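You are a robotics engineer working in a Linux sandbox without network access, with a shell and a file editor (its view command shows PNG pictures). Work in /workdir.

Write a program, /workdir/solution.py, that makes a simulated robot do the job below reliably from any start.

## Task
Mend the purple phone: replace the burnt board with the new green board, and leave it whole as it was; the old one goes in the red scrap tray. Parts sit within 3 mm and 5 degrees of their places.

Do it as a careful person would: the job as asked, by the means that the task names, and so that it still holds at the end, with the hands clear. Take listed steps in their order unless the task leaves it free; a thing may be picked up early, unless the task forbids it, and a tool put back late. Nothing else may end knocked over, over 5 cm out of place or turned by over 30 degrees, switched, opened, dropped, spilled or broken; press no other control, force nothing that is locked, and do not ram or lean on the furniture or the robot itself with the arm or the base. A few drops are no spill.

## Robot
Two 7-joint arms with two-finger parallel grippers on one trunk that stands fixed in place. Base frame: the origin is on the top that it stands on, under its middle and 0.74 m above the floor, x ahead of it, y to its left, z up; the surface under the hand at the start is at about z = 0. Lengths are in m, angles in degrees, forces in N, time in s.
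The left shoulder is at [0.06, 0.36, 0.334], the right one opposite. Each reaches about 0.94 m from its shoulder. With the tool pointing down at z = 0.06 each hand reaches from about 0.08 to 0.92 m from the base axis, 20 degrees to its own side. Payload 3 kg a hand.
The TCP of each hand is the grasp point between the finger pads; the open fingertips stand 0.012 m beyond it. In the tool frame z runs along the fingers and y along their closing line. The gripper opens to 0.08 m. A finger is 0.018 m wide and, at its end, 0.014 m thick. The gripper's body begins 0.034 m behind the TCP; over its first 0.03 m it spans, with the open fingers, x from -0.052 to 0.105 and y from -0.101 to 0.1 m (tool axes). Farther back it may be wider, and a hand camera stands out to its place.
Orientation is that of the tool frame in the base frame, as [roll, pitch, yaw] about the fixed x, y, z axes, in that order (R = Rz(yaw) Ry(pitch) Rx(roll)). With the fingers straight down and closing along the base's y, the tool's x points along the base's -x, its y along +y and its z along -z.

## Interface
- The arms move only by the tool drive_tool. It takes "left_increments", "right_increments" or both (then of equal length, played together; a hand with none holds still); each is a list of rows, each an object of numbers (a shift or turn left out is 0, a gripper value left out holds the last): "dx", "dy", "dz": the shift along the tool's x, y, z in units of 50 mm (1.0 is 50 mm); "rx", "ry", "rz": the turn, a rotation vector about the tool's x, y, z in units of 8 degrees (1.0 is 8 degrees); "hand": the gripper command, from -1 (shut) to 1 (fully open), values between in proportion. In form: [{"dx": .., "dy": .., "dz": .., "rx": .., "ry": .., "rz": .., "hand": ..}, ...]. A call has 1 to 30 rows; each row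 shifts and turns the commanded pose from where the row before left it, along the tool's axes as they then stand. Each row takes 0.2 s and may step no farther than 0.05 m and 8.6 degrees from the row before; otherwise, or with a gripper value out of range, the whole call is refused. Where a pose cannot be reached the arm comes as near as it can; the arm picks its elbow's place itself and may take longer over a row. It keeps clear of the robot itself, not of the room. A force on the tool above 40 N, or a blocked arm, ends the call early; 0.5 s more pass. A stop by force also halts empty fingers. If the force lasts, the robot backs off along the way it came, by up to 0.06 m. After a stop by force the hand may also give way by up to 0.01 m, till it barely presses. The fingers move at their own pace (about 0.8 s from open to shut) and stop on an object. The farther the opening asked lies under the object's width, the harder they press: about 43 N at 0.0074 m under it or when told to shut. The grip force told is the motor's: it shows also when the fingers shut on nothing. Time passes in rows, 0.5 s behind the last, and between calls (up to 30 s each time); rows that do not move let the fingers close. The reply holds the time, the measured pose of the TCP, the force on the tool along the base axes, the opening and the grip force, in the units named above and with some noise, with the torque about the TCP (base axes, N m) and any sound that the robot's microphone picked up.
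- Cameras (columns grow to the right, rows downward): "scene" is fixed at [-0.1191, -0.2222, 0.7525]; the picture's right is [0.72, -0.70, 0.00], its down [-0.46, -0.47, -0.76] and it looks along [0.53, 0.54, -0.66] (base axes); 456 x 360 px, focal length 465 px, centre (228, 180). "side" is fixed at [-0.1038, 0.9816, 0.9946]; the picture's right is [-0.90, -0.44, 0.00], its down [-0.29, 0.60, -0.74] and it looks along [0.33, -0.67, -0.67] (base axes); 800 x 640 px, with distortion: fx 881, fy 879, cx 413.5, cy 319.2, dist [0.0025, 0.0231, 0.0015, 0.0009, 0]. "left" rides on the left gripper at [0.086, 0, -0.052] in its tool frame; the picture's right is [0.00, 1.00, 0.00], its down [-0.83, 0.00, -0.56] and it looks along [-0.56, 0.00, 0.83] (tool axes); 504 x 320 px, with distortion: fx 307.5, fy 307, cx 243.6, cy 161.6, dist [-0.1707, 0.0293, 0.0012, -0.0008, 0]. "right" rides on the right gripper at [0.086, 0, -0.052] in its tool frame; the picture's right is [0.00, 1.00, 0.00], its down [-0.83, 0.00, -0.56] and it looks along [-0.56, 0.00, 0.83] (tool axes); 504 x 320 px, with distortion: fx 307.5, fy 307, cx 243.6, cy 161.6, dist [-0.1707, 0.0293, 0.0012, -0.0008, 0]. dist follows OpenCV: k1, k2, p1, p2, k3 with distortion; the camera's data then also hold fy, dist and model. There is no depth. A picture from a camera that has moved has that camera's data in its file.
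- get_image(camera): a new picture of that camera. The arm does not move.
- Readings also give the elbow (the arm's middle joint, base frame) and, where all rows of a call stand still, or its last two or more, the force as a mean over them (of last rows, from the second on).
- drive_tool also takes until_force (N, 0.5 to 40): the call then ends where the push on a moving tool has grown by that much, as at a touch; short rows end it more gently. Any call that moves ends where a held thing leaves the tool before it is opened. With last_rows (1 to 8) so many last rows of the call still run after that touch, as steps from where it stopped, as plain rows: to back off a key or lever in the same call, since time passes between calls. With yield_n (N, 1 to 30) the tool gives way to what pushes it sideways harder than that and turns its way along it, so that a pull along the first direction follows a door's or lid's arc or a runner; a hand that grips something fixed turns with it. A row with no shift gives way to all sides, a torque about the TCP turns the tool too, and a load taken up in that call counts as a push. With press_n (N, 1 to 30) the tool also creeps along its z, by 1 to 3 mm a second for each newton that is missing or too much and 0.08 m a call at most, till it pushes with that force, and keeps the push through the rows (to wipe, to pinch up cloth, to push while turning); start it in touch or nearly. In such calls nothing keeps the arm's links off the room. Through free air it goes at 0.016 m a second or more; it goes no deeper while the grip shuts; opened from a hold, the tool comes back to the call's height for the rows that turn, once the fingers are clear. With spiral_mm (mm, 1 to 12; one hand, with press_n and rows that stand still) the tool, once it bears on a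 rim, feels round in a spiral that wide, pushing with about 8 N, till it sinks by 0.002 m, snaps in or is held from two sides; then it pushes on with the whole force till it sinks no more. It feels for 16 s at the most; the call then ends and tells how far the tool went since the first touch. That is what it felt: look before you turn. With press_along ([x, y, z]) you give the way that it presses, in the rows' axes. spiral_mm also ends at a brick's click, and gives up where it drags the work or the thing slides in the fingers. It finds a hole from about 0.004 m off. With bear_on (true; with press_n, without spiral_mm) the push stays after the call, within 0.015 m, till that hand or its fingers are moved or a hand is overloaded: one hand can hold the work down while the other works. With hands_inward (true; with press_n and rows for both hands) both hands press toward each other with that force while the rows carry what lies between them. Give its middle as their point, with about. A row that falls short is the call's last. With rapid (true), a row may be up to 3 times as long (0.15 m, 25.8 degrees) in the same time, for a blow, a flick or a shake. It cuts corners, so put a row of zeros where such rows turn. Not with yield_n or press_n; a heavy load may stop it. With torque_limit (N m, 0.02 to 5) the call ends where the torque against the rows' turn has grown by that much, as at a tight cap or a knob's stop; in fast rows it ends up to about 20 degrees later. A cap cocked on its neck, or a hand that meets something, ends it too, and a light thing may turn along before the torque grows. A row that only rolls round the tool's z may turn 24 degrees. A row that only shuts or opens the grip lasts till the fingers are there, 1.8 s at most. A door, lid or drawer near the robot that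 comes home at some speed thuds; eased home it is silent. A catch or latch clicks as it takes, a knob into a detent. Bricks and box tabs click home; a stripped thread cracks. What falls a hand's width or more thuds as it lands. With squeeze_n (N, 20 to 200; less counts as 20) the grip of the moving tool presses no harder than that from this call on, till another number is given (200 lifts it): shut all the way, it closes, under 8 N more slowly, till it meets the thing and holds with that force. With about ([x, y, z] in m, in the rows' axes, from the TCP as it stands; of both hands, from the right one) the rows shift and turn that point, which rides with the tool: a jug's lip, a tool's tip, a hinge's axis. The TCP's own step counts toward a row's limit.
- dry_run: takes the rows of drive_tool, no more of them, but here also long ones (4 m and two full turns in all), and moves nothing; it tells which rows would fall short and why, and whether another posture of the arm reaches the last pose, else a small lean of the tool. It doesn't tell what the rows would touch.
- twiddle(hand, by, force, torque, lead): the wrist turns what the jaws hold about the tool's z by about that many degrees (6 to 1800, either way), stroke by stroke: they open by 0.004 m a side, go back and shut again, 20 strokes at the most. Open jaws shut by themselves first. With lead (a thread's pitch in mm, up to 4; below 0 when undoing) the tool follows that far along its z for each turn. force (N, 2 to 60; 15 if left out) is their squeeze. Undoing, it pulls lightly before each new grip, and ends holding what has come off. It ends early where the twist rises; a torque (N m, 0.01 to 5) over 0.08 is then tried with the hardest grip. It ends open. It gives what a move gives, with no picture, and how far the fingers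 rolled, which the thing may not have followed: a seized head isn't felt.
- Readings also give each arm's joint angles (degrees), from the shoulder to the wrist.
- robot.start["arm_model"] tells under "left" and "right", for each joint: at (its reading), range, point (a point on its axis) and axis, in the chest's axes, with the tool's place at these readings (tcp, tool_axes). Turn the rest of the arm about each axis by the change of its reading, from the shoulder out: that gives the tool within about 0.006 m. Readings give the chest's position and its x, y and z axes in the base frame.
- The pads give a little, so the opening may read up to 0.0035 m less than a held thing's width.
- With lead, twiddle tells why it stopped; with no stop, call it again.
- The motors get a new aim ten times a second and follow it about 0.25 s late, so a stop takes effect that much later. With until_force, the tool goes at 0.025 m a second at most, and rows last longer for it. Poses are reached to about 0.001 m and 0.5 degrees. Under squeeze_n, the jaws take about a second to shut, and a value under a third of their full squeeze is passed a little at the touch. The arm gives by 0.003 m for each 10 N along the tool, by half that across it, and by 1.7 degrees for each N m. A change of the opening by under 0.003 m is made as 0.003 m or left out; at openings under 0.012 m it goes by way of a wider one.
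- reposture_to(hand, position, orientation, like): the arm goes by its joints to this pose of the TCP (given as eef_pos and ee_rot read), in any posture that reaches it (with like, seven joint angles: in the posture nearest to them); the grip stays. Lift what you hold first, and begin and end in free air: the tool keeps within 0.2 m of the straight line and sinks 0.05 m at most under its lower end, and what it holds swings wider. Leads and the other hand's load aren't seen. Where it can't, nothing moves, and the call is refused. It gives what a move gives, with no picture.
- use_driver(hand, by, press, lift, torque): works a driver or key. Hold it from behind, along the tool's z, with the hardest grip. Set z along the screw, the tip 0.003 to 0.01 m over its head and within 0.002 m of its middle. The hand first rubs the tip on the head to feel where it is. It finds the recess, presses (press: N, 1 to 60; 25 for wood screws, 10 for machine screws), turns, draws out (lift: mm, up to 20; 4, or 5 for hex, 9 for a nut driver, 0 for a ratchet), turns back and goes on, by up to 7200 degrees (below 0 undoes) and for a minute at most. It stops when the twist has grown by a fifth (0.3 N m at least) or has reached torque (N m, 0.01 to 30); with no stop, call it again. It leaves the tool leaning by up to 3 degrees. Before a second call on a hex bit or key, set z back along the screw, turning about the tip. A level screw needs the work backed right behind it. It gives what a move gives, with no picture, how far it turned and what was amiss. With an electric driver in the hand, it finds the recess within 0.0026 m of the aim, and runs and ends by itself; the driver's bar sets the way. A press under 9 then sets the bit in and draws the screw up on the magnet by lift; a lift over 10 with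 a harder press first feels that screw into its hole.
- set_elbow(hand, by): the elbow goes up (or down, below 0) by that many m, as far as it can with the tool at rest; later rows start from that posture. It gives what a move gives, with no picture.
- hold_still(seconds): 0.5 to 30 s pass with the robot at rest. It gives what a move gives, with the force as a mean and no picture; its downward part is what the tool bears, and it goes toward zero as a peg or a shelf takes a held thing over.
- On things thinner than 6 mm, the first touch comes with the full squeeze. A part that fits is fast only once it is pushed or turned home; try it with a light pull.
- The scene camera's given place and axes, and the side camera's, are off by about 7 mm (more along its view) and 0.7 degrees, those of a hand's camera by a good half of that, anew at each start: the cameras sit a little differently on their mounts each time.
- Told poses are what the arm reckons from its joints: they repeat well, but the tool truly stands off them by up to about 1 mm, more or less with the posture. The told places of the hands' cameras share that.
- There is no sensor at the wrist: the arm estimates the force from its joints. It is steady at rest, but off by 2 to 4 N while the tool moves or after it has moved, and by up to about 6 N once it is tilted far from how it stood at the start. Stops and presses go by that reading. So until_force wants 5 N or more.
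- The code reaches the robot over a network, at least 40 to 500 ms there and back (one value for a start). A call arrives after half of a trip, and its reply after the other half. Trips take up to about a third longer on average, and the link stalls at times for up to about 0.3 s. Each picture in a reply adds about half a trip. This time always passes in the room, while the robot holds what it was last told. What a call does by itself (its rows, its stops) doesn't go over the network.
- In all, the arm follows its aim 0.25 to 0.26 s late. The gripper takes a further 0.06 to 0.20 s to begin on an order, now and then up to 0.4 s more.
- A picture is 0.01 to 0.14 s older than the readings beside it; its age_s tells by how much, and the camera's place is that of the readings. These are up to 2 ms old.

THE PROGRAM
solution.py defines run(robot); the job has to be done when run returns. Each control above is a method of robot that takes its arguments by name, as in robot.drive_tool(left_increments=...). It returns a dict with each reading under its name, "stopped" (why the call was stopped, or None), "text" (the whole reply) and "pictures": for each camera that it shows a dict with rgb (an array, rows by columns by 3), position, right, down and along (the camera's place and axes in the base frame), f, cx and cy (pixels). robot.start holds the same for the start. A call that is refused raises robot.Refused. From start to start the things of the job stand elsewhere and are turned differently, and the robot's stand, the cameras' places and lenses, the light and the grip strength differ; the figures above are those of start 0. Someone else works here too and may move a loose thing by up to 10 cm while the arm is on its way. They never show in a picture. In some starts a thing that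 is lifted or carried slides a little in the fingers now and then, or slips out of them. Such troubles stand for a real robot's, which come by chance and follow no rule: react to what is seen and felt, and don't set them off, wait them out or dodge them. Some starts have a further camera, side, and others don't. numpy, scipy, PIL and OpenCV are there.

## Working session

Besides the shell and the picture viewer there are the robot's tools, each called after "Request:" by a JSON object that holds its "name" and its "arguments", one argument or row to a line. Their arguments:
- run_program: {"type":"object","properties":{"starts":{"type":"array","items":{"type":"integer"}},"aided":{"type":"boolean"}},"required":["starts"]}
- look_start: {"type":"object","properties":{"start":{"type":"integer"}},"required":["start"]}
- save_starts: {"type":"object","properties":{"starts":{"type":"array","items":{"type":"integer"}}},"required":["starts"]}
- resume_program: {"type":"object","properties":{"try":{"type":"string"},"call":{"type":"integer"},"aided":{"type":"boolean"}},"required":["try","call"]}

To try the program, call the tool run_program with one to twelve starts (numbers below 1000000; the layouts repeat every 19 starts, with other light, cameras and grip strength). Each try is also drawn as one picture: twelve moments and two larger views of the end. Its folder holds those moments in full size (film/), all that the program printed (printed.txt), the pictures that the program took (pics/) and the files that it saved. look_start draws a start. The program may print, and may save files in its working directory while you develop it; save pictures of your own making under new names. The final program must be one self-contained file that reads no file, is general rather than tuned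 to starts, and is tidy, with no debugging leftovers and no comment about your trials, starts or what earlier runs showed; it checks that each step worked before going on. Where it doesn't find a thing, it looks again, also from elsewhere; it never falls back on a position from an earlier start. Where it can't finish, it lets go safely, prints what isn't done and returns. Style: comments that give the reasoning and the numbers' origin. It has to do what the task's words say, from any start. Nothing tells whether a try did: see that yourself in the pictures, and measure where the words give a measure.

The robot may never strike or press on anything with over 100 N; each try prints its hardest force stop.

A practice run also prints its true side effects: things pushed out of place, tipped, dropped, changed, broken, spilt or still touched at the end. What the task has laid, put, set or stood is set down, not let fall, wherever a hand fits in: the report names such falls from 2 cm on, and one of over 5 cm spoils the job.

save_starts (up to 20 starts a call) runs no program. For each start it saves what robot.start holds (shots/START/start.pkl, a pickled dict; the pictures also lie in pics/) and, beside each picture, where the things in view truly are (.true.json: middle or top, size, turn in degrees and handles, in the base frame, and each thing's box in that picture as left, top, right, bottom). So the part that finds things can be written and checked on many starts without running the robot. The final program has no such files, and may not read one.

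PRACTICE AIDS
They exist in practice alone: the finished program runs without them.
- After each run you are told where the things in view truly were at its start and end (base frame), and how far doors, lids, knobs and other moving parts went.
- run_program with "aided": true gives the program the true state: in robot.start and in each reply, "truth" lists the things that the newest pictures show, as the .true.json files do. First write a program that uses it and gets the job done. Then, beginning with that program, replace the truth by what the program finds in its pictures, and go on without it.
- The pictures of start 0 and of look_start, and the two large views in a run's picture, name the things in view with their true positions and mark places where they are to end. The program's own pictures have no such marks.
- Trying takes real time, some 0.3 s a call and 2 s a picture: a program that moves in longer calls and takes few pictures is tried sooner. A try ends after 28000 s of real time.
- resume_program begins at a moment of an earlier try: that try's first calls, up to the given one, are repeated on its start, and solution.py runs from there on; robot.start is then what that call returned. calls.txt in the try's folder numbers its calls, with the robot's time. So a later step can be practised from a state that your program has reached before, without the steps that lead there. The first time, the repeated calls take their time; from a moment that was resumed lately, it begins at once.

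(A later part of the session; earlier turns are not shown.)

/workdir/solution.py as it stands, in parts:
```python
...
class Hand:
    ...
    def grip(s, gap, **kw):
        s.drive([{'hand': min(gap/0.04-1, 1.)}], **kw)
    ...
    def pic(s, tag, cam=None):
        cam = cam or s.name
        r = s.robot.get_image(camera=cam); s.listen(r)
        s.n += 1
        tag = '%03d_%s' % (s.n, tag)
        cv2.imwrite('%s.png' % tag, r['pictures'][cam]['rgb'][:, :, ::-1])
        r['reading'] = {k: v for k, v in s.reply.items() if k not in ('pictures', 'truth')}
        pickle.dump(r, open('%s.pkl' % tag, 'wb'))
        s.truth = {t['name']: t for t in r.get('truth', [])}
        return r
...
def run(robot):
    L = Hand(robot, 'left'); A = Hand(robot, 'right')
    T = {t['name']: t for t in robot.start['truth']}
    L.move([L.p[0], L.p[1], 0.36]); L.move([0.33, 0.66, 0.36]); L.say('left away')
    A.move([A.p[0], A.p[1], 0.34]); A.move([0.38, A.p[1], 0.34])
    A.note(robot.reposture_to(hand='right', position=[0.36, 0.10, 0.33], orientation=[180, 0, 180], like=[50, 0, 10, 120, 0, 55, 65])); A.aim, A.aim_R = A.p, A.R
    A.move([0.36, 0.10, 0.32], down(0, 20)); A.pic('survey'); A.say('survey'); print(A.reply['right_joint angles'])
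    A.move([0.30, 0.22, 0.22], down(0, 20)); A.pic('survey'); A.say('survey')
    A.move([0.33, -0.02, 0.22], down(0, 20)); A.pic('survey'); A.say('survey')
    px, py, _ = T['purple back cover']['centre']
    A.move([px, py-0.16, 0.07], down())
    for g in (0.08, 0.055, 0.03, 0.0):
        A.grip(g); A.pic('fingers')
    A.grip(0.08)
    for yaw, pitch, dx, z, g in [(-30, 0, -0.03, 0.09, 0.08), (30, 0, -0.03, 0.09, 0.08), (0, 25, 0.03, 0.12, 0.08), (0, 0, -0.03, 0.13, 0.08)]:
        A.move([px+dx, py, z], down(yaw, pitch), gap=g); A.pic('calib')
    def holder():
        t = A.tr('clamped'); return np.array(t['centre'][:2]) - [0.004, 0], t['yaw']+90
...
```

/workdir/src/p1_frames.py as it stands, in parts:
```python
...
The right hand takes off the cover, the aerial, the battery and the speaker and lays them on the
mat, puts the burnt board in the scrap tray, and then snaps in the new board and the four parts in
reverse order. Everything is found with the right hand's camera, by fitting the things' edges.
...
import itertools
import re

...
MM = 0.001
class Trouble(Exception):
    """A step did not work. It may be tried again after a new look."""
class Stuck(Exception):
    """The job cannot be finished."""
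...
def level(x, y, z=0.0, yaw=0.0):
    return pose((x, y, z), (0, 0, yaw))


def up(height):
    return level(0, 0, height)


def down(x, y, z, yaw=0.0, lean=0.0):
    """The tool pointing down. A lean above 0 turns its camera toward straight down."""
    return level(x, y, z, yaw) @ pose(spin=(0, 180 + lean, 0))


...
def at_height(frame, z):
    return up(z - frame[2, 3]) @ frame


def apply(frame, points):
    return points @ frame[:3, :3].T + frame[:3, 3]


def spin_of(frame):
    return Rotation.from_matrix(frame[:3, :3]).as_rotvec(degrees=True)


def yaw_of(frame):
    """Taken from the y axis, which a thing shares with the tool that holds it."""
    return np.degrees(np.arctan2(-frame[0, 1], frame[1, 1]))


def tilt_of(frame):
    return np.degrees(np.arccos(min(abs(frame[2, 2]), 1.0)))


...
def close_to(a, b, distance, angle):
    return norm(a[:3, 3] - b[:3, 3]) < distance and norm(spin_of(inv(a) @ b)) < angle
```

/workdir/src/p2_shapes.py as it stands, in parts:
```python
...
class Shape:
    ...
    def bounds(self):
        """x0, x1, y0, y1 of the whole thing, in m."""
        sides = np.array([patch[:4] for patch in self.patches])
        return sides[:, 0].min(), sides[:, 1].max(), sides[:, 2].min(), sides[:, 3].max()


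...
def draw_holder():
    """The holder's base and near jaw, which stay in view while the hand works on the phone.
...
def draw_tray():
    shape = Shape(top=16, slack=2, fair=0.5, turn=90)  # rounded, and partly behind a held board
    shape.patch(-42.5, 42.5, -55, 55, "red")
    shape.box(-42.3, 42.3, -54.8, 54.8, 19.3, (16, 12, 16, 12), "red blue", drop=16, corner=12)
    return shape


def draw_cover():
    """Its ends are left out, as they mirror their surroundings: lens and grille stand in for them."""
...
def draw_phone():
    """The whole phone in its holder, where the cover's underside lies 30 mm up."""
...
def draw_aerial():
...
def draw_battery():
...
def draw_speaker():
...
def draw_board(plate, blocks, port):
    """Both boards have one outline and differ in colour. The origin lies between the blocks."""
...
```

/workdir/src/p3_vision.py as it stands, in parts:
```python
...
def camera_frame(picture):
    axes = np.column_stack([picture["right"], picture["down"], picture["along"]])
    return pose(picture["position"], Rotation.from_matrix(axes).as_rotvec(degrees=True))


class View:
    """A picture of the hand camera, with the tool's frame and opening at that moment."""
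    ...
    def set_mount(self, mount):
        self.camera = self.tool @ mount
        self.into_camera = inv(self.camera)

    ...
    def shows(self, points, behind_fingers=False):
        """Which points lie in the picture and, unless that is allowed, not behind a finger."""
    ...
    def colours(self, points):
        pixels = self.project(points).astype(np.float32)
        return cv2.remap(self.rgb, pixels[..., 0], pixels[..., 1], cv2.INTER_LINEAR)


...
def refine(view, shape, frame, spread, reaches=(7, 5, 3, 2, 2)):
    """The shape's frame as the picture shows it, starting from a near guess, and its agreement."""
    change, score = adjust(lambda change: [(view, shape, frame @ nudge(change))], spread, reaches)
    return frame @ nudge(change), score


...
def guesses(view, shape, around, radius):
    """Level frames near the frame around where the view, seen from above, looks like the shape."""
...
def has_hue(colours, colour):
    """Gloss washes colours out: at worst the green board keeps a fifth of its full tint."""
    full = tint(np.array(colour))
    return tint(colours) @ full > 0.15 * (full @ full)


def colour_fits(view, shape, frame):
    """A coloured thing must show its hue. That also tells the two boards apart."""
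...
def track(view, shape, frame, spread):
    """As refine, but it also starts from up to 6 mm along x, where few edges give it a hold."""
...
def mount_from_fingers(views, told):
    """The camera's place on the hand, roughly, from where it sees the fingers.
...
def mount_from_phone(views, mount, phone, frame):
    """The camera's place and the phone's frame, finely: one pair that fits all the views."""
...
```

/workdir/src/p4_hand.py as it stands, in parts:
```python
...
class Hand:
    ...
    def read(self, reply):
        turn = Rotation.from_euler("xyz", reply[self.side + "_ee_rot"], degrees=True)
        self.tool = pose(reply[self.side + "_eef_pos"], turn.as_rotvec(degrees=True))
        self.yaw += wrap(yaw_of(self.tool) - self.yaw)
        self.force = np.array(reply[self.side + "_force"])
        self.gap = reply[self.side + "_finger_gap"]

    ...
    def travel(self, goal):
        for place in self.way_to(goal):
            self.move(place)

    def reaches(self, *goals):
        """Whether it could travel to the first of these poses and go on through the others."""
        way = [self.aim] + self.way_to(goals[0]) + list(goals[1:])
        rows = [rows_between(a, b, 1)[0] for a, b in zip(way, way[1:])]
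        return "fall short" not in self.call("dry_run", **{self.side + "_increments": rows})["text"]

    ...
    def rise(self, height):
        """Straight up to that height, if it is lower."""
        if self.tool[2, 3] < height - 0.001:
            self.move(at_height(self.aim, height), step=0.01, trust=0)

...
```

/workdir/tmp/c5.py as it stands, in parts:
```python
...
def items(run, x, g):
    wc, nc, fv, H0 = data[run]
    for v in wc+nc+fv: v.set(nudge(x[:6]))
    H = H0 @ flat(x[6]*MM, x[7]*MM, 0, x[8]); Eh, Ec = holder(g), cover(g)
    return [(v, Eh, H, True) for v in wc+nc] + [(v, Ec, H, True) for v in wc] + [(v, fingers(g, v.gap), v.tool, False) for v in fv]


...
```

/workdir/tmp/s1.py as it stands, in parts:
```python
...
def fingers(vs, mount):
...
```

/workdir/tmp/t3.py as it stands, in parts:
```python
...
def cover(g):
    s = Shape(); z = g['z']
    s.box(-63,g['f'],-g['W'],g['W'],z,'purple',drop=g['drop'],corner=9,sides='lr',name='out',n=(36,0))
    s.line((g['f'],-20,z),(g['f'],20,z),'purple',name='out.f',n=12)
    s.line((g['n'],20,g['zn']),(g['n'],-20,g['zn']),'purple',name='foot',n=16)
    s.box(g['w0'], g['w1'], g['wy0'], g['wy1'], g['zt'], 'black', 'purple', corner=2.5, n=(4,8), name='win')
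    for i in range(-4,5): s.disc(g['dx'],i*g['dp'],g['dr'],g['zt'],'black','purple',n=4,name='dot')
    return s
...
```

```bash
cd /workdir; cat > src/p5_job.py <<'EOF'

# ------------------------------------------------------------------------------------------- job

CARRY = 0.044  # a carried part's underside: 4 mm over the whole phone, and under 5 cm over the mat
HOVER = 0.065  # the empty hand's TCP: its tips then pass 13 mm over the phone
SUPPORTS = (0.0, 0.0135, 0.034)  # the mat, the board's rest or the holder's base, the open phone
GRIP = 40  # N; the pull that frees a part is borne by the pads' friction alone

# Poses (x, y, z, yaw, lean) that together show the bench between the robot and the leaflet.
SURVEY = ((0.35, 0.12, 0.32, 0, 35), (0.30, 0.22, 0.24, 0, 30), (0.33, -0.04, 0.24, 0, 25))
# Lower poses, from which even the speaker is 14 px wide. Each shows 0.2 by 0.3 m.
CLOSE_LOOKS = [(x, y, 0.12, 0, 25) for x in (0.28, 0.40) for y in (-0.15, -0.03, 0.09, 0.21, 0.33)]
# Poses over the phone that differ enough to tell the camera's shifts from its turns.
CALIBRATION = ((-0.03, 0, 0.13, 0, 0), (0.03, 0, 0.12, 0, 25),
               (-0.03, 0, 0.09, -30, 0), (-0.03, 0, 0.09, 30, 0))


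class Thing:
    def __init__(self, name, shape):
        self.name, self.shape = name, shape
        self.frame = None  # where it was last seen


class Part(Thing):
    """A part of the phone. Its numbers are given in mm.

    home is its seat's x and z in the holder's frame, and spot the x and y there at which it is
    best laid aside. grasp and pull are the TCP's x and z in its own frame: at z = 13 the
    fingertips end just above its underside.
    """

    def __init__(self, name, shape, width, home, spot, grasp=(0, 13), pull=None):
        super().__init__(name, shape)
        self.width, self.spot = width * MM, np.multiply(spot, MM)
        self.home = level(home[0] * MM, 0, home[1] * MM)
        self.grasp, self.pull = (down(x * MM, 0, z * MM) for x, z in (grasp, pull or grasp))
        self.seated = True


class Job:
    def __init__(self, robot):
        self.robot, self.hand = robot, Hand(robot, "right")
        self.told_mount = inv(self.hand.tool) @ camera_frame(robot.start["pictures"]["right"])
        self.mount = self.told_mount
        self.survey = []  # the first wide views, which also show where the mat is free
        self.held, self.hold = None, None  # the part in the hand, and its frame in the tool's

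        self.holder = Thing("phone", draw_phone())
        self.tray = Thing("scrap tray", draw_tray())
        self.cover = Part("back cover", draw_cover(), 58, (0, 30), (60, -115), grasp=(0, 13.5))
        # The pads are twice as wide as the speaker, so they grip it off its middle: clear of the
        # battery's guides when pulling, and clear of the board's blocks when putting it in.
        self.covering = [
            self.cover,
            Part("aerial", draw_aerial(), 53, (-49, 31), (-40, -115)),
            Part("battery", draw_battery(), 44, (-6, 32), (85, -195)),
            Part("speaker", draw_speaker(), 48, (-43.5, 32), (20, -195), (4, 13.5), (-2.5, 12.7))]
        self.old = Part("burnt board", draw_board("brown", "gold", "black"), 46, (-51, 31), (-40, -195))
        self.new = Part("new board", draw_board("green", "silver", "silver"), 46, (-51, 31), (-40, -195))
        self.new.seated = False
        self.parts = self.covering + [self.old, self.new]

    # ----- looking

    def look(self):
        picture = self.hand.call("get_image", camera="right")["pictures"]["right"]
        tool = camera_frame(picture) @ inv(self.told_mount)
        return View(picture, tool, self.hand.gap, self.mount)

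    def look_from(self, place):
        self.hand.travel(place)
        return self.look()

    def mat(self):
        """The mat's height as the arm reckons it."""
        return 0.0 if self.holder.frame is None else self.holder.frame[2, 3]

    def accept(self, view, thing, fits, least):
        """Takes the best fit that has the thing's colour as its frame, if it agrees well enough."""
        for frame, score in sorted(fits, key=score_of, reverse=True):
            mistaken = thing is self.old and colour_fits(view, self.new.shape, frame)
            if score >= least and colour_fits(view, thing.shape, frame) and not mistaken:
                thing.frame = frame
                return score
        return 0.0

    def see(self, view, thing, spread=LYING):
        """Measures a thing near where it is expected. Returns the agreement, or 0 if it's not there."""
        fits = [track(view, thing.shape, thing.frame, spread)]
        if fits[0][1] < SURE and isinstance(thing, Part):
            frame, score = track(view, thing.shape, thing.frame, ASKEW)
            fits.append((frame, score - 0.1))  # a freer fit always agrees a little better
        return self.accept(view, thing, fits, thing.shape.fair)

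    def search(self, view, thing, around, radius):
        """Looks for a thing in any turn, on anything that it may lie on."""
        for height in SUPPORTS if isinstance(thing, Part) else SUPPORTS[:1]:
            starts = guesses(view, thing.shape, at_height(around, self.mat() + height), radius)
            for spread in (LYING, ASKEW) if thing.frame is not None else (LYING,):
                fits = [refine(view, thing.shape, start, spread, (10, 7, 5, 3, 2, 2)) for start in starts]
                if self.accept(view, thing, fits, 0.75):
                    return True
        return False

    def sight(self, view, thing):
        """Finds a thing that may have been moved: in this view, or else from elsewhere."""
        expected = thing.frame
        score = self.see(view, thing)
        if score < SURE and not self.search(view, thing, expected, 0.11) and not score:
            self.hunt(thing)

    def hunt(self, thing):
        """Looks for a thing from over its last place, then from ever farther."""
        last = level(*SURVEY[0][:2]) if thing.frame is None else thing.frame
        x, y = last[:2, 3]
        places = [(np.clip(x + 0.02, 0.26, 0.40), y, 0.12, 0, 25)]
        places += sorted(CLOSE_LOOKS, key=lambda place: np.hypot(place[0] - x, place[1] - y))
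        for place in places + list(SURVEY):
            if self.hand.reaches(down(*place)):
                view = self.look_from(down(*place))
                if self.search(view, thing, level(place[0], place[1], 0, yaw_of(last)), 0.04 + place[2]):
                    return
        raise Stuck(f"the {thing.name} was not found")

    def seat(self, part):
        return self.holder.frame @ part.home

    def measure_hold(self, view):
        """Sees how the held part sits in the fingers, where it may have slid."""
        self.held.frame = view.tool @ self.hold
        if not self.see(view, self.held, HELD):
            raise Trouble("it is not seen between the fingers")
        self.hold = inv(view.tool) @ self.held.frame

    # ----- getting ready

    def get_ready(self):
        """Moves the left hand aside, calibrates the right camera and finds the three things."""
        left, hand = Hand(self.robot, "left"), self.hand
        left.travel(down(0.33, 0.66, 0.36))
        hand.travel(down(0.38, hand.tool[1, 3], 0.34))  # the leaflet is 0.27 m tall
        # With its elbow out to the right, the arm reaches over to the left arm's base.
        hand.call("reposture_to", hand="right", position=[0.36, 0.10, 0.33],
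                  orientation=[180, 0, 180], like=[50, 0, 10, 120, 0, 55, 65])
        hand.aim = hand.tool
        self.survey = [self.look_from(down(*place)) for place in SURVEY]
        self.mount = mount_from_fingers(self.survey, self.told_mount)
        self.find(self.holder)
        self.calibrate()
        self.find(self.tray)
        self.find(self.new)

    def find(self, thing):
        for view, place in zip(self.survey, SURVEY):
            view.set_mount(self.mount)
            if self.search(view, thing, level(place[0] - 0.04, place[1]), place[2]):
                return
        self.hunt(thing)

    def calibrate(self):
        holder = self.holder
        for _ in range(3):
            views = [self.look_from(holder.frame @ down(*place)) for place in CALIBRATION]
            mount, frame, score = mount_from_phone(views, self.mount, holder.shape, holder.frame)
            if score >= SURE and colour_fits(views[0], self.cover.shape, frame @ self.cover.home):
                self.mount, holder.frame = mount, frame
                return
            self.hunt(holder)
        raise Stuck("the phone could not be measured")

    # ----- taking a part

    def take(self, part):
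        """Grips a part wherever it is, and lifts it to the carrying height."""
        hand = self.hand
        for _ in range(5):
            grasp = self.approach(part)
            if grasp is not None:
                break
        else:
            raise Trouble("it does not stay where it was seen")
        hand.grip(0.02, squeeze_n=GRIP)
        if not -0.003 < hand.gap - part.width < 0.002:  # the pads give by about 1 mm
            raise Trouble(f"the fingers closed to {hand.gap / MM:.0f} mm")
        hand.held_gap = hand.gap
        self.held, self.hold = part, inv(grasp)
        lifted = up(max(self.mat() + CARRY - part.frame[2, 3], 0.008)) @ hand.aim
        if part.seated:
            self.pull(part, lifted)
        else:
            hand.move(lifted, step=0.01)
        self.measure_hold(self.look())

    def approach(self, part):
        """Brings the open fingers round a part. Returns the grasp, or None if the part was moved."""
        hand = self.hand
        anchor = self.holder if part.seated else part  # the holder is the surer guide to a seat
        grasp = part.pull if part.seated else part.grasp
        offset = part.home if part.seated else np.eye(4)
        grasp = self.reachable(anchor.frame @ offset, grasp)
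        expected = anchor.frame
        hand.grip(part.width + 0.015)
        self.sight(self.look_from(self.above(expected @ offset @ grasp)), anchor)
        if not close_to(expected, anchor.frame, 0.008, 10) or hand.tool[2, 3] > 0.1:
            return None
        expected = anchor.frame
        for height in (0.012, 0.005, 0):
            goal = up(height) @ expected @ offset @ grasp
            if hand.move(goal, step=0.004, trust=0.8, until_force=8):
                break
        there = self.see(self.look(), anchor) and close_to(expected, anchor.frame, 0.002, 3)
        part.frame = anchor.frame @ offset
        if not there or not close_to(hand.tool, part.frame @ grasp, 0.0025, 3):
            hand.rise(HOVER)
            return None
        return grasp

    def above(self, goal):
        return at_height(goal, max(goal[2, 3] + 0.02, self.mat() + HOVER))

    def reachable(self, frame, grasp):
        """The grasp, or else the same turned half round: then the camera points away from the robot."""
        for choice in (grasp, grasp @ level(0, 0, 0, 180)):
            if self.hand.reaches(self.above(frame @ choice), frame @ choice):
                return choice
        raise Trouble("it is out of reach")

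    def pull(self, part, lifted):
        """Pulls a part slowly out of its catch, stopping short of the arm's own limit of 40 N."""
        hand, catches = self.hand, self.hand.open_catches
        try:
            hand.move(lifted, step=0.001, trust=0, until_force=33)
        finally:
            part.seated = hand.open_catches == catches
            self.holder.shape = draw_phone() if self.cover.seated else draw_holder()
        if part.seated:
            self.release(0.015)
            raise Trouble("it did not come off")
        hand.aim = hand.tool

    # ----- putting a part down

    def carry(self, frame):
        """Carries the held part low to over that frame, and looks how it sits by then."""
        goal = at_height(frame, self.mat() + CARRY) @ inv(self.hold)
        view = self.look_from(goal)
        self.measure_hold(view)
        return view

    def release(self, room):
        """Opens to room more than the held part's width, and rises."""
        hand, part = self.hand, self.held
        part.frame, self.held = hand.tool @ self.hold, None
        hand.grip(part.width + 0.006)  # the first step frees it without a jerk
        if room > 0.006:
            hand.grip(part.width + room)
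        hand.aim = hand.tool
        hand.rise(self.mat() + HOVER)

    def set_down(self, frame, room):
        """Lowers the held part till it touches at that frame, lets go, and sees where it lies."""
        hand, part, goal = self.hand, self.held, frame @ inv(self.hold)
        if not hand.move(up(0.012) @ goal, until_force=8):
            hand.move(up(-0.005) @ goal, step=0.002, trust=0, until_force=6)
        if hand.tool[2, 3] - goal[2, 3] > 0.004:
            raise Trouble("something is in its way")
        self.release(room)
        part.frame = frame
        self.sight(self.look(), part)

    def free_spot(self, part):
        """The bare mat nearest to the part's own spot that has room for it and the fingers."""
        xs, ys = np.arange(-0.12, 0.18, 0.005), np.arange(-0.3, 0.3, 0.005)
        points = apply(self.holder.frame, np.stack(np.broadcast_arrays(xs[:, None], ys, 0), -1))
        free = np.any([view.shows(points) & has_hue(view.colours(points), COLOURS["blue"])
                       for view in self.survey], 0)
        free = cv2.medianBlur(free.astype(np.uint8), 3)  # drops the mat's printed lines
        for other in self.parts + [self.tray, self.holder]:
            if other is not part and not getattr(other, "seated", False):
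                x0, x1, y0, y1 = other.shape.bounds()
                x, y, _ = np.moveaxis(apply(inv(other.frame), points), -1, 0)
                free[(x0 < x) & (x < x1) & (y0 < y) & (y < y1)] = 0
        # An opened finger stands 22 mm out from the part's side; 10 mm are left at its ends.
        x0, x1, _, y1 = part.shape.bounds()
        room = [2 * int(half / 0.005) + 1 for half in (max(-x0, x1) + 0.01, y1 + 0.022)]
        free = cv2.erode(free, np.ones(room, np.uint8), borderValue=0)
        free[points[..., 0] > 0.42] = 0  # farther out, the hand would meet the leaflet
        rows, columns = np.nonzero(free)
        if not len(rows):
            raise Stuck(f"there is no room on the mat for the {part.name}")
        nearest = np.hypot(xs[rows] - part.spot[0], ys[columns] - part.spot[1]).argmin()
        return self.holder.frame @ level(xs[rows[nearest]], ys[columns[nearest]])

    def lay_aside(self, part):
        spot = self.free_spot(part)
        self.carry(spot)
        self.set_down(spot, 0.012)

    def scrap(self, part):
        """Lays the part in the tray, with the fingers closing along the tray's length."""
        tray = self.tray
        for _ in range(4):
            expected = tray.frame
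            place = self.place_in_tray()
            self.sight(self.carry(place), tray)
            if close_to(expected, tray.frame, 0.008, 10):
                self.set_down(self.place_in_tray(), 0.006)
                break
        if self.held or not self.in_tray(part):
            raise Trouble("it is not in the tray")

    def place_in_tray(self):
        """The tray's floor is 4 mm up, and a board's middle lies 7 mm ahead of its origin."""
        places = [self.tray.frame @ level(0, 0, 0.004, turn) @ level(-0.007, 0) for turn in (0, 180)]
        for place in sorted(places, key=lambda place: abs(yaw_of(place @ inv(self.hold)))):
            goal = place @ inv(self.hold)
            if self.hand.reaches(up(CARRY - 0.004) @ goal, goal):
                return place
        raise Trouble("the tray is out of reach")

    def in_tray(self, part):
        x, y, z = (inv(self.tray.frame) @ part.frame)[:3, 3]
        return abs(x) < 0.03 and abs(y) < 0.035 and z < 0.012

    # ----- putting a part in

    def insert(self, part):
        """Lines the held part up with its seat, lowers it in and presses it home."""
        hand = self.hand
        self.sight(self.carry(self.seat(part)), self.holder)
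        if not close_to(inv(self.hold), part.grasp, 0.003, 4):
            self.lay_aside(part)  # the fingers would meet the phone before the part is in
            raise Trouble("it had to be gripped anew")
        # Part and holder are measured in the same picture, so the camera's errors cancel.
        hand.travel(up(0.013) @ self.seat(part) @ inv(self.hold))
        for _ in range(4):
            hand.move(up(0.009) @ self.seat(part) @ inv(self.hold), step=0.004, trust=0.8)
            view = self.look()
            self.measure_hold(view)
            if not self.see(view, self.holder):
                raise Trouble("the phone is not where it was")
            if close_to(part.frame, up(0.009) @ self.seat(part), 0.0008, 1):
                break
        goal = self.seat(part) @ inv(self.hold)
        hand.move(up(-0.002) @ goal, step=0.001, trust=0, until_force=5)
        if hand.tool[2, 3] - goal[2, 3] < 0.0035:  # any higher, it rests on a rim
            hand.press(24)  # any harder, it would slide in the fingers
        self.release(0.012)
        self.press_home(part)

    def press_home(self, part):
        """Checks a part that was put in, and presses on it with shut fingers till it has snapped."""
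        hand = self.hand
        empty_seats = sum(not other.seated for other in self.covering + [self.new] if other is not part)
        for presses in range(4):
            view = self.look()
            self.sight(view, self.holder)
            part.frame = self.seat(part)
            if not self.see(view, part) or not close_to(part.frame, self.seat(part), 0.003, 3):
                raise Trouble("it does not lie in its seat")
            if hand.open_catches <= empty_seats:
                part.seated = True
                return
            if presses < 3:
                hand.grip(0.0)
                top = self.seat(part) @ down(0, 0, 0.0124 + part.shape.top)  # where the tips touch it
                hand.travel(up(0.009) @ top)
                hand.move(up(-0.003) @ top, step=0.002, trust=0, until_force=5)
                hand.press(30)
                hand.rise(hand.tool[2, 3] + 0.016)
                hand.aim = hand.tool
                hand.grip(0.07)
                hand.travel(self.above(top))
        raise Trouble("it was not heard to snap in")

    # ----- the whole job

    def shift(self, part, put):
        """Takes a part and puts it somewhere. After any trouble it goes on from where the part is."""
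        for _ in range(7):
            try:
                if self.held is None:
                    self.take(part)
                return put(part)
            except (Trouble, self.robot.Refused) as trouble:
                print(f"{part.name}: {trouble}; trying again")
                self.back_off()
        raise Stuck(f"the {part.name} could not be handled")

    def back_off(self):
        """Rises after a trouble, with open fingers unless they still hold the part."""
        hand = self.hand
        if self.held and not hand.held_gap:
            self.held.frame = level(*(hand.tool @ self.hold)[:2, 3], self.mat(), yaw_of(hand.tool @ self.hold))
            self.held = None
        if self.held:
            hand.rise(self.mat() + CARRY + 0.013)
        else:
            hand.grip(min(hand.gap + 0.006, 0.08))
            hand.rise(self.mat() + HOVER)

    def steps(self):
        """Off in the reverse of the leaflet's order, and on again in its order."""
        steps = [("find the phone, the tray and the new board", self.get_ready)]
        steps += [(f"take off the {part.name}", partial(self.shift, part, self.lay_aside))
                  for part in self.covering]
        steps += [("put the burnt board in the scrap tray", partial(self.shift, self.old, self.scrap))]
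        steps += [(f"put in the {part.name}", partial(self.shift, part, self.insert))
                  for part in [self.new] + self.covering[::-1]]
        return steps

    def leave(self):
        """Lays down what the hand still holds, and takes the hand away."""
        if self.held:
            self.back_off()
        if self.held:
            self.lay_aside(self.held)
        self.hand.grip(min(self.hand.gap + 0.006, 0.08))
        self.hand.rise(0.2)


def run(robot):
    job = Job(robot)
    steps = job.steps()
    try:
        while steps:
            steps[0][1]()
            steps.pop(0)
    except (Stuck, Trouble, robot.Refused) as reason:
        print(f"Stopped: {reason}. Not done: {'; '.join(name for name, _ in steps)}.")
    else:
        print("The phone is whole with its new board, and the burnt one is in the scrap tray.")
    job.leave()
EOF
sed -i 's/^import re$/import re\nfrom functools import partial/' src/p1_frames.py
cat > dev/dbg.py <<'EOF'


# ======================= dev logging (not part of the final program)
import pickle, time, traceback
np.set_printoptions(precision=1, suppress=True, linewidth=200)
LOG = dict(n=0, t=0.0, views=[], truth=[], job=None)
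def six(f): return np.r_[f[:3, 3]/MM, spin_of(f)]
def xyz(f): return '[%.1f %.1f %.1f yaw %.1f tilt %.1f]' % (*(f[:3, 3]/MM), yaw_of(f), tilt_of(f))
def say(*a): print('%6.1f' % LOG['t'], *a)
_call = Hand.call
def call(self, control, **kw):
    r = _call(self, control, **kw)
    LOG['t'] = r.get('time', LOG['t'])
    if 'truth' in r and control == 'get_image': LOG['truth'] = r['truth']
    for l in r['text'].split('\n'):
        if l.startswith('heard'): say('   ', l, '-> open', self.open_catches)
    if r['stopped']: say('    stop:', r['stopped'][:90], xyz(self.tool), 'F', self.force, 'gap', self.gap)
    if control == 'dry_run' and 'short' in r['text']: say('    dry:', r['text'][:200])
    return r
Hand.call = call
_look = Job.look
def look(self):
    v = _look(self); LOG['n'] += 1; v.n = LOG['n']; LOG['job'] = self
    who = [f.name for f in traceback.extract_stack()[:-1] if f.name in dir(Job) and f.name not in ('look_from', 'shift', 'wrapped', 'look')]
    LOG['views'].append(dict(n=v.n, who=who, tool=v.tool, gap=v.gap, mount=self.mount, truth=LOG['truth'], held=self.held and self.held.name, hold=self.hold,
                             lens={k: x for k, x in v.lens.items() if k != 'rgb'}, fits=[]))
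    return v
Job.look = look
TRUE = {'back cover': 'purple', 'aerial': 'aerial', 'battery': 'silver battery', 'speaker': 'speaker', 'burnt board': 'burnt', 'new board': 'new green', 'scrap tray': 'red scrap', 'phone': 'clamped'}
_accept = Job.accept
def accept(self, view, thing, fits, least):
    before = thing.frame
    s = _accept(self, view, thing, fits, least)
    rec = LOG['views'][view.n-1]
    best = max(fits, key=score_of) if fits else (None, 0)
    rec['fits'].append((thing.name, before, thing.frame if s else best[0], s, best[1]))
    tr = [(t['centre'], t['yaw']+90, t['tilt']) for t in rec['truth'] if TRUE[thing.name] in t['name']]
    kind = 'search' if least == 0.75 and len(fits) > 2 else 'see'
    say('  #%d %s %s %s %.2f' % (view.n, '/'.join(rec['who']), kind, thing.name, s or -best[1]), xyz(thing.frame if s else best[0]) if fits else '',
        'd', six(inv(before) @ thing.frame) if s and before is not None else '', *(['T', tr[0]] if tr else []))
    return s
Job.accept = accept
_press = Hand.press
def press(self, limit):
    log = []; z0 = self.tool[2, 3]; f0 = self.force; mv = self.move
    def move(*a, **k):
        r = mv(*a, **k); log.append('%.1f:%s' % ((self.tool[2, 3]-z0)/MM, np.round(self.force-f0).astype(int).tolist())); return r
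    self.move = move
    try: _press(self, limit)
    finally:
        del self.move; say('    press', limit, 'from z %.1f' % (z0/MM), ' '.join(log))
Hand.press = press
def announce(name):
    f = getattr(Job, name)
    def wrapped(self, *a):
        if name != 'release': say(name.upper(), *[getattr(x, 'name', '') for x in a])
        else: say('    release at', xyz(self.hand.tool), 'part-seat', six(inv(self.seat(self.held)) @ self.hand.tool @ self.hold), 'hold', six(self.hold @ self.held.grasp))
        r = f(self, *a)
        if name == 'take': say('    gap %.1f' % (self.hand.gap/MM), 'hold', six(inv(self.hold) @ inv(a[0].grasp)), 'F', self.hand.force)
        if name == 'calibrate': say('    mount', six(inv(self.told_mount) @ self.mount), xyz(self.holder.frame))
        return r
    setattr(Job, name, wrapped)
for name in ('take', 'insert', 'scrap', 'lay_aside', 'hunt', 'release', 'calibrate'): announce(name)
_run = run
def run(robot):
    try: _run(robot)
    finally: pickle.dump(LOG['views'], open('views.pkl', 'wb'))
EOF
cat > dev/build.sh <<'EOF'
#!/bin/sh
cd /workdir
for f in src/p*.py; do cat $f; [ $f = src/p5_job.py ] || echo; done | cat -s > tmp/clean0.py
python - <<'PY'
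import re,glob
s='\n\n\n'.join(open(f).read().strip('\n') for f in sorted(glob.glob('/workdir/src/p*.py')))+'\n'
open('/workdir/tmp/clean.py','w').write(s)
PY
if [ "$1" = clean ]; then cp tmp/clean.py solution.py; else cat tmp/clean.py dev/dbg.py $1 > solution.py; fi
python -m py_compile solution.py && wc -l tmp/clean.py
EOF
chmod +x dev/build.sh; sed -i '/clean0/d' dev/build.sh; dev/build.sh
```

```text
1081 tmp/clean.py
```

Request:
{"name": "run_program", "arguments": {
  "starts": [0,2,4],
  "aided": true
}}

```text
start 0: the program ran to its end; ended at 85 s after 68 calls; force stops 0; side effects: none; picture: runs/016_start0/film.png
truly, at the start (base frame, m): new green board middle [0.239, 0.234, 0.016], turned -79.0 degrees; purple back cover middle [0.325, 0.1, 0.035], turned -90.0 degrees; scrap top [0.38, 0.255, 0.004], turned -90.0 degrees; leaflet middle [0.582, 0.171, 0.133], turned -93.0 degrees; red scrap tray middle [0.38, 0.255, 0.01], turned -90.0 degrees; clamped phone middle [0.329, 0.1, 0.019], turned -90.0 degrees; port board rest middle [0.237, 0.234, 0.007], turned -79.0 degrees
truly, at the end (base frame, m): new green board middle [0.239, 0.234, 0.016], turned -79.0 degrees; purple back cover middle [0.325, 0.1, 0.035], turned -90.0 degrees; scrap top [0.38, 0.255, 0.004], turned -90.0 degrees; clamped phone middle [0.329, 0.1, 0.019], turned -90.0 degrees; green battery cell middle [0.324, -0.305, 0.013], turned -90.0 degrees; green battery cell middle [0.362, -0.305, 0.013], turned -90.0 degrees; green battery cell middle [0.286, -0.305, 0.013], turned -90.0 degrees; white cell rest middle [0.305, -0.305, 0.003], turned -90.0 degrees; green battery cell middle [0.248, -0.305, 0.013], turned -90.0 degrees; leaflet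 middle [0.582, 0.171, 0.133], turned -93.0 degrees; port board rest middle [0.237, 0.234, 0.007], turned -79.0 degrees; red scrap tray middle [0.38, 0.255, 0.01], turned -90.0 degrees
0.38, 0.255, 0.01], 0.0, 0)
  32.9   #2 get_ready search scrap tray -0.14 [100.6 478.7 0.8 yaw -20.1 tilt 0.0] d  T ([0.38, 0.255, 0.01], 0.0, 0)
  32.9   #3 get_ready search scrap tray -0.33 [157.3 197.3 0.8 yaw -89.5 tilt 0.0] d  T ([0.38, 0.255, 0.01], 0.0, 0)
  32.9 HUNT scrap tray
  38.3   #8 get_ready/find/hunt search scrap tray -0.14 [237.9 241.8 0.8 yaw -71.0 tilt 0.0] d  T ([0.38, 0.255, 0.01], 0.0, 0)
  40.6   #9 get_ready/find/hunt search scrap tray -0.05 [295.5 215.9 0.8 yaw -58.0 tilt 0.0] d  T ([0.38, 0.255, 0.01], 0.0, 0)
  43.3   #10 get_ready/find/hunt search scrap tray -0.32 [156.3 247.9 0.8 yaw -91.2 tilt 0.0] d  T ([0.38, 0.255, 0.01], 0.0, 0)
  46.4   #11 get_ready/find/hunt search scrap tray -0.03 [285.7 328.2 0.8 yaw -30.2 tilt 0.0] d  T ([0.38, 0.255, 0.01], 0.0, 0)
  49.4   #12 get_ready/find/hunt search scrap tray -0.09 [165.0 327.8 0.8 yaw -29.9 tilt 0.0] d  T ([0.38, 0.255, 0.01], 0.0, 0)
  53.1   #13 get_ready/find/hunt search scrap tray -0.21 [260.4 128.1 0.8 yaw -89.9 tilt 0.0] d  T ([0.38, 0.255, 0.01], 0.0, 0)
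  56.0   #14 get_ready/find/hunt search scrap tray -0.06 [165.8 88.4 0.8 yaw -29.6 tilt 0.0] d  T ([0.38, 0.255, 0.01], 0.0, 0)
  56.0     dry: right hand would fall short: row 1 (row 1: the arm is stretched; short by 0.007 m and 0.0 degrees; no clear posture reaches the last pose from here; it does with the tool turned by [27.0, 0.0, -13.0] 
  60.8   #15 get_ready/find/hunt search scrap tray -0.00 [145.9 488.1 0.8 yaw -90.0 tilt 0.0] d  T ([0.38, 0.255, 0.01], 0.0, 0)
  66.1   #16 get_ready/find/hunt search scrap tray -0.00 [265.9 8.1 0.8 yaw -90.0 tilt 0.0] d  T ([0.38, 0.255, 0.01], 0.0, 0)
  68.9   #17 get_ready/find/hunt search scrap tray -0.08 [176.9 -27.6 0.8 yaw -59.8 tilt 0.0] d  T ([0.38, 0.255, 0.01], 0.0, 0)
  75.0   #18 get_ready/find/hunt search scrap tray -0.00 [58.0 477.3 0.8 yaw -90.1 tilt 0.0] d  T ([0.38, 0.255, 0.01], 0.0, 0)
  79.4   #19 get_ready/find/hunt search scrap tray -0.07 [99.3 485.2 0.8 yaw -20.3 tilt 0.0] d  T ([0.38, 0.255, 0.01], 0.0, 0)
  83.3   #20 get_ready/find/hunt search scrap tray -0.07 [175.2 238.4 0.8 yaw -90.4 tilt 0.0] d  T ([0.38, 0.255, 0.01], 0.0, 0)
Stopped: the scrap tray was not found. Not done: find the phone, the tray and the new board; take off the back cover; take off the aerial; take off the battery; take off the speaker; put the burnt board in the scrap tray; put in the new board; put in the speaker; put in the battery; put in the aerial; put in the back cover.

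start 2: the program ran to its end; ended at 65 s after 68 calls; force stops 0; side effects: none; picture: runs/016_start2/film.png
truly, at the start (base frame, m): new green board middle [0.246, 0.309, 0.016], turned -95.0 degrees; purple back cover middle [0.325, 0.15, 0.035], turned -90.0 degrees; scrap top [0.38, 0.305, 0.004], turned -90.0 degrees; leaflet middle [0.591, 0.198, 0.133], turned -95.0 degrees; clamped phone middle [0.329, 0.15, 0.019], turned -90.0 degrees; red scrap tray middle [0.38, 0.305, 0.01], turned -90.0 degrees; green battery cell middle [0.362, -0.255, 0.013], turned -90.0 degrees; port board rest middle [0.243, 0.309, 0.007], turned -95.0 degrees; green battery cell middle [0.324, -0.255, 0.013], turned -90.0 degrees; white cell rest middle [0.305, -0.255, 0.003], turned -90.0 degrees; green battery cell middle [0.286, -0.255, 0.013], turned -90.0 degrees
truly, at the end (base frame, m): new green board middle [0.246, 0.309, 0.016], turned -95.0 degrees; purple back cover middle [0.325, 0.15, 0.035], turned -90.0 degrees; scrap top [0.38, 0.305, 0.004], turned -90.0 degrees; clamped phone middle [0.329, 0.15, 0.019], turned -90.0 degrees; green battery cell middle [0.324, -0.255, 0.013], turned -90.0 degrees; green battery cell middle [0.362, -0.255, 0.013], turned -90.0 degrees; green battery cell middle [0.286, -0.255, 0.013], turned -90.0 degrees; white cell rest middle [0.305, -0.255, 0.003], turned -90.0 degrees; green battery cell middle [0.248, -0.255, 0.013], turned -90.0 degrees; leaflet middle [0.591, 0.198, 0.133], turned -95.0 degrees; red scrap tray middle [0.38, 0.305, 0.01], turned -90.0 degrees; port board rest middle [0.243, 0.309, 0.007], turned -95.0 degrees
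search scrap tray -0.00 [65.9 439.7 0.7 yaw -90.0 tilt 0.0] d  T ([0.38, 0.305, 0.01], 0.0, 0)
  26.1   #2 get_ready search scrap tray -0.03 [98.4 457.6 0.7 yaw -90.0 tilt 0.0] d  T ([0.38, 0.305, 0.01], 0.0, 0)
  26.1   #3 get_ready search scrap tray -0.57 [167.1 193.2 0.7 yaw -1.5 tilt 0.0] d  T ([0.38, 0.305, 0.01], 0.0, 0)
  26.1 HUNT scrap tray
  30.6   #8 get_ready/find/hunt search scrap tray -0.10 [273.2 246.4 0.7 yaw -61.9 tilt 0.0] d  T ([0.38, 0.305, 0.01], 0.0, 0)
  32.1   #9 get_ready/find/hunt search scrap tray -0.11 [268.2 253.9 0.7 yaw -7.8 tilt 0.0] d  T ([0.38, 0.305, 0.01], 0.0, 0)
  33.9   #10 get_ready/find/hunt search scrap tray -0.36 [153.9 248.1 0.7 yaw -90.2 tilt 0.0] d  T ([0.38, 0.305, 0.01], 0.0, 0)
  36.1   #11 get_ready/find/hunt search scrap tray -0.04 [300.6 367.6 0.7 yaw -89.7 tilt 0.0] d  T ([0.38, 0.305, 0.01], 0.0, 0)
  37.9   #12 get_ready/find/hunt search scrap tray -0.39 [154.2 368.1 0.7 yaw -89.8 tilt 0.0] d  T ([0.38, 0.305, 0.01], 0.0, 0)
  40.7   #13 get_ready/find/hunt search scrap tray -0.50 [303.7 131.6 0.7 yaw -89.9 tilt 0.0] d  T ([0.38, 0.305, 0.01], 0.0, 0)
  42.7   #14 get_ready/find/hunt search scrap tray -0.36 [153.5 128.1 0.7 yaw -89.8 tilt 0.0] d  T ([0.38, 0.305, 0.01], 0.0, 0)
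  42.7     dry: right hand would fall short: row 1 (row 1: the arm is stretched; short by 0.007 m and 0.0 degrees; no clear posture reaches the last pose from here; it does with the tool turned by [27.0, 0.0, -13.0] 
  46.3   #15 get_ready/find/hunt search scrap tray -0.11 [170.8 452.6 0.7 yaw -29.9 tilt 0.0] d  T ([0.38, 0.305, 0.01], 0.0, 0)
  50.7   #16 get_ready/find/hunt search scrap tray -0.14 [270.9 -304.7 0.7 yaw 0.7 tilt 0.0] d 
  52.5   #17 get_ready/find/hunt search scrap tray -0.36 [154.3 8.2 0.7 yaw -89.4 tilt 0.0] d 
  57.4   #18 get_ready/find/hunt search scrap tray -0.04 [61.2 476.9 0.7 yaw -90.2 tilt 0.0] d  T ([0.38, 0.305, 0.01], 0.0, 0)
  60.6   #19 get_ready/find/hunt search scrap tray -0.04 [90.3 498.4 0.7 yaw -90.0 tilt 0.0] d  T ([0.38, 0.305, 0.01], 0.0, 0)
  63.6   #20 get_ready/find/hunt search scrap tray -0.39 [153.5 211.1 0.7 yaw -85.9 tilt 0.0] d  T ([0.38, 0.305, 0.01], 0.0, 0)
Stopped: the scrap tray was not found. Not done: find the phone, the tray and the new board; take off the back cover; take off the aerial; take off the battery; take off the speaker; put the burnt board in the scrap tray; put in the new board; put in the speaker; put in the battery; put in the aerial; put in the back cover.

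start 4: the program ran to its end; ended at 225 s after 144 calls; force stops 0; side effects: none; picture: runs/016_start4/film.png
truly, at the start (base frame, m): new green board middle [0.312, 0.246, 0.016], turned -60.0 degrees; purple back cover middle [0.325, 0.05, 0.035], turned -90.0 degrees; scrap top [0.165, 0.187, 0.004], turned 65.0 degrees; leaflet middle [0.561, 0.028, 0.133], turned -88.0 degrees; clamped phone middle [0.329, 0.05, 0.019], turned -90.0 degrees; port board rest middle [0.31, 0.244, 0.007], turned -60.0 degrees
truly, at the end (base frame, m): new green board middle [0.312, 0.246, 0.016], turned -60.0 degrees; silver battery pack middle [0.319, 0.05, 0.035], turned -90.0 degrees; black aerial cover middle [0.276, 0.052, 0.038], turned -89.0 degrees; purple back cover middle [0.385, -0.065, 0.005], turned -90.0 degrees; burnt board middle [0.281, 0.05, 0.034], turned -90.0 degrees; scrap top [0.165, 0.187, 0.004], turned 65.0 degrees; clamped phone middle [0.329, 0.05, 0.019], turned -90.0 degrees; red scrap tray middle [0.165, 0.187, 0.01], turned 65.0 degrees; port board rest middle [0.31, 0.244, 0.007], turned -60.0 degrees; leaflet middle [0.561, 0.028, 0.133], turned -88.0 degrees; green battery cell middle [0.286, -0.355, 0.013], turned -90.0 degrees; green battery cell middle [0.248, -0.355, 0.013], turned -90.0 degrees; green battery cell middle [0.324, -0.355, 0.013], turned -90.0 degrees
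0. ] T ([0.329, 0.05, 0.019], 0.0, 0)
 127.0   #18 take/approach see phone 1.00 [323.7 50.2 -0.2 yaw 0.2 tilt 0.1] d [-0.1 -0.3 -0.2 -0.  -0.1  0. ] T ([0.329, 0.05, 0.019], 0.0, 0)
 133.6     release at [274.8 50.0 56.5 yaw 0.1 tilt 0.3] part-seat [ 0.2  0.1 12.8  0.3  0.  -0.1] hold [0. 0. 0. 0. 0. 0.]
aerial: it did not come off; trying again
 139.0 TAKE aerial
 142.0   #19 take/approach see phone 1.00 [323.9 50.2 -0.0 yaw 0.1 tilt 0.1] d [ 0.2  0.   0.1  0.   0.  -0.1] T ([0.329, 0.05, 0.019], 0.0, 0)
 147.1   #20 take/approach see phone 1.00 [323.9 50.1 -0.0 yaw 0.0 tilt 0.1] d [-0.  -0.1 -0.   0.  -0.  -0.1] T ([0.329, 0.05, 0.019], 0.0, 0)
 153.7     release at [274.9 49.8 56.2 yaw 0.1 tilt 0.2] part-seat [ 0.1 -0.2 12.3  0.1  0.   0.1] hold [0. 0. 0. 0. 0. 0.]
aerial: it did not come off; trying again
 159.1 TAKE aerial
 162.2   #21 take/approach see phone 1.00 [324.0 50.1 -0.0 yaw 0.2 tilt 0.1] d [ 0.2 -0.   0.  -0.   0.   0.2] T ([0.329, 0.05, 0.019], 0.0, 0)
 167.2   #22 take/approach see phone 1.00 [323.7 50.1 0.1 yaw 0.0 tilt 0.1] d [-0.3  0.   0.1 -0.   0.  -0.1] T ([0.329, 0.05, 0.019], 0.0, 0)
 173.7     release at [274.4 49.5 56.6 yaw 0.1 tilt 0.5] part-seat [-0.2 -0.6 12.6 -0.  -0.4  0.1] hold [0. 0. 0. 0. 0. 0.]
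aerial: it did not come off; trying again
 179.1 TAKE aerial
 182.2   #23 take/approach see phone 1.00 [324.0 50.3 -0.0 yaw 0.2 tilt 0.1] d [ 0.3  0.2 -0.1 -0.  -0.   0.2] T ([0.329, 0.05, 0.019], 0.0, 0)
 187.3   #24 take/approach see phone 0.98 [323.6 50.1 -0.1 yaw -0.1 tilt 0.1] d [-0.4 -0.2 -0.  -0.  -0.  -0.2] T ([0.329, 0.05, 0.019], 0.0, 0)
 194.1     release at [275.3 49.8 55.7 yaw -0.1 tilt 0.1] part-seat [ 0.8 -0.3 11.9  0.1  0.2 -0. ] hold [0. 0. 0. 0. 0. 0.]
aerial: it did not come off; trying again
 199.5 TAKE aerial
 202.5   #25 take/approach see phone 1.00 [324.0 50.3 -0.1 yaw 0.2 tilt 0.1] d [ 0.4  0.2 -0.1  0.   0.   0.2] T ([0.329, 0.05, 0.019], 0.0, 0)
 207.7   #26 take/approach see phone 1.00 [323.6 50.2 0.0 yaw 0.1 tilt 0.1] d [-0.4 -0.1  0.2 -0.   0.  -0.1] T ([0.329, 0.05, 0.019], 0.0, 0)
 213.8     release at [274.9 50.4 56.1 yaw 0.4 tilt 0.1] part-seat [ 0.3  0.3 12.1  0.1  0.2  0.3] hold [0. 0. 0. 0. 0. 0.]
aerial: it did not come off; trying again
Stopped: the aerial could not be handled. Not done: take off the aerial; take off the battery; take off the speaker; put the burnt board in the scrap tray; put in the new board; put in the speaker; put in the battery; put in the aerial; put in the back cover.
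```

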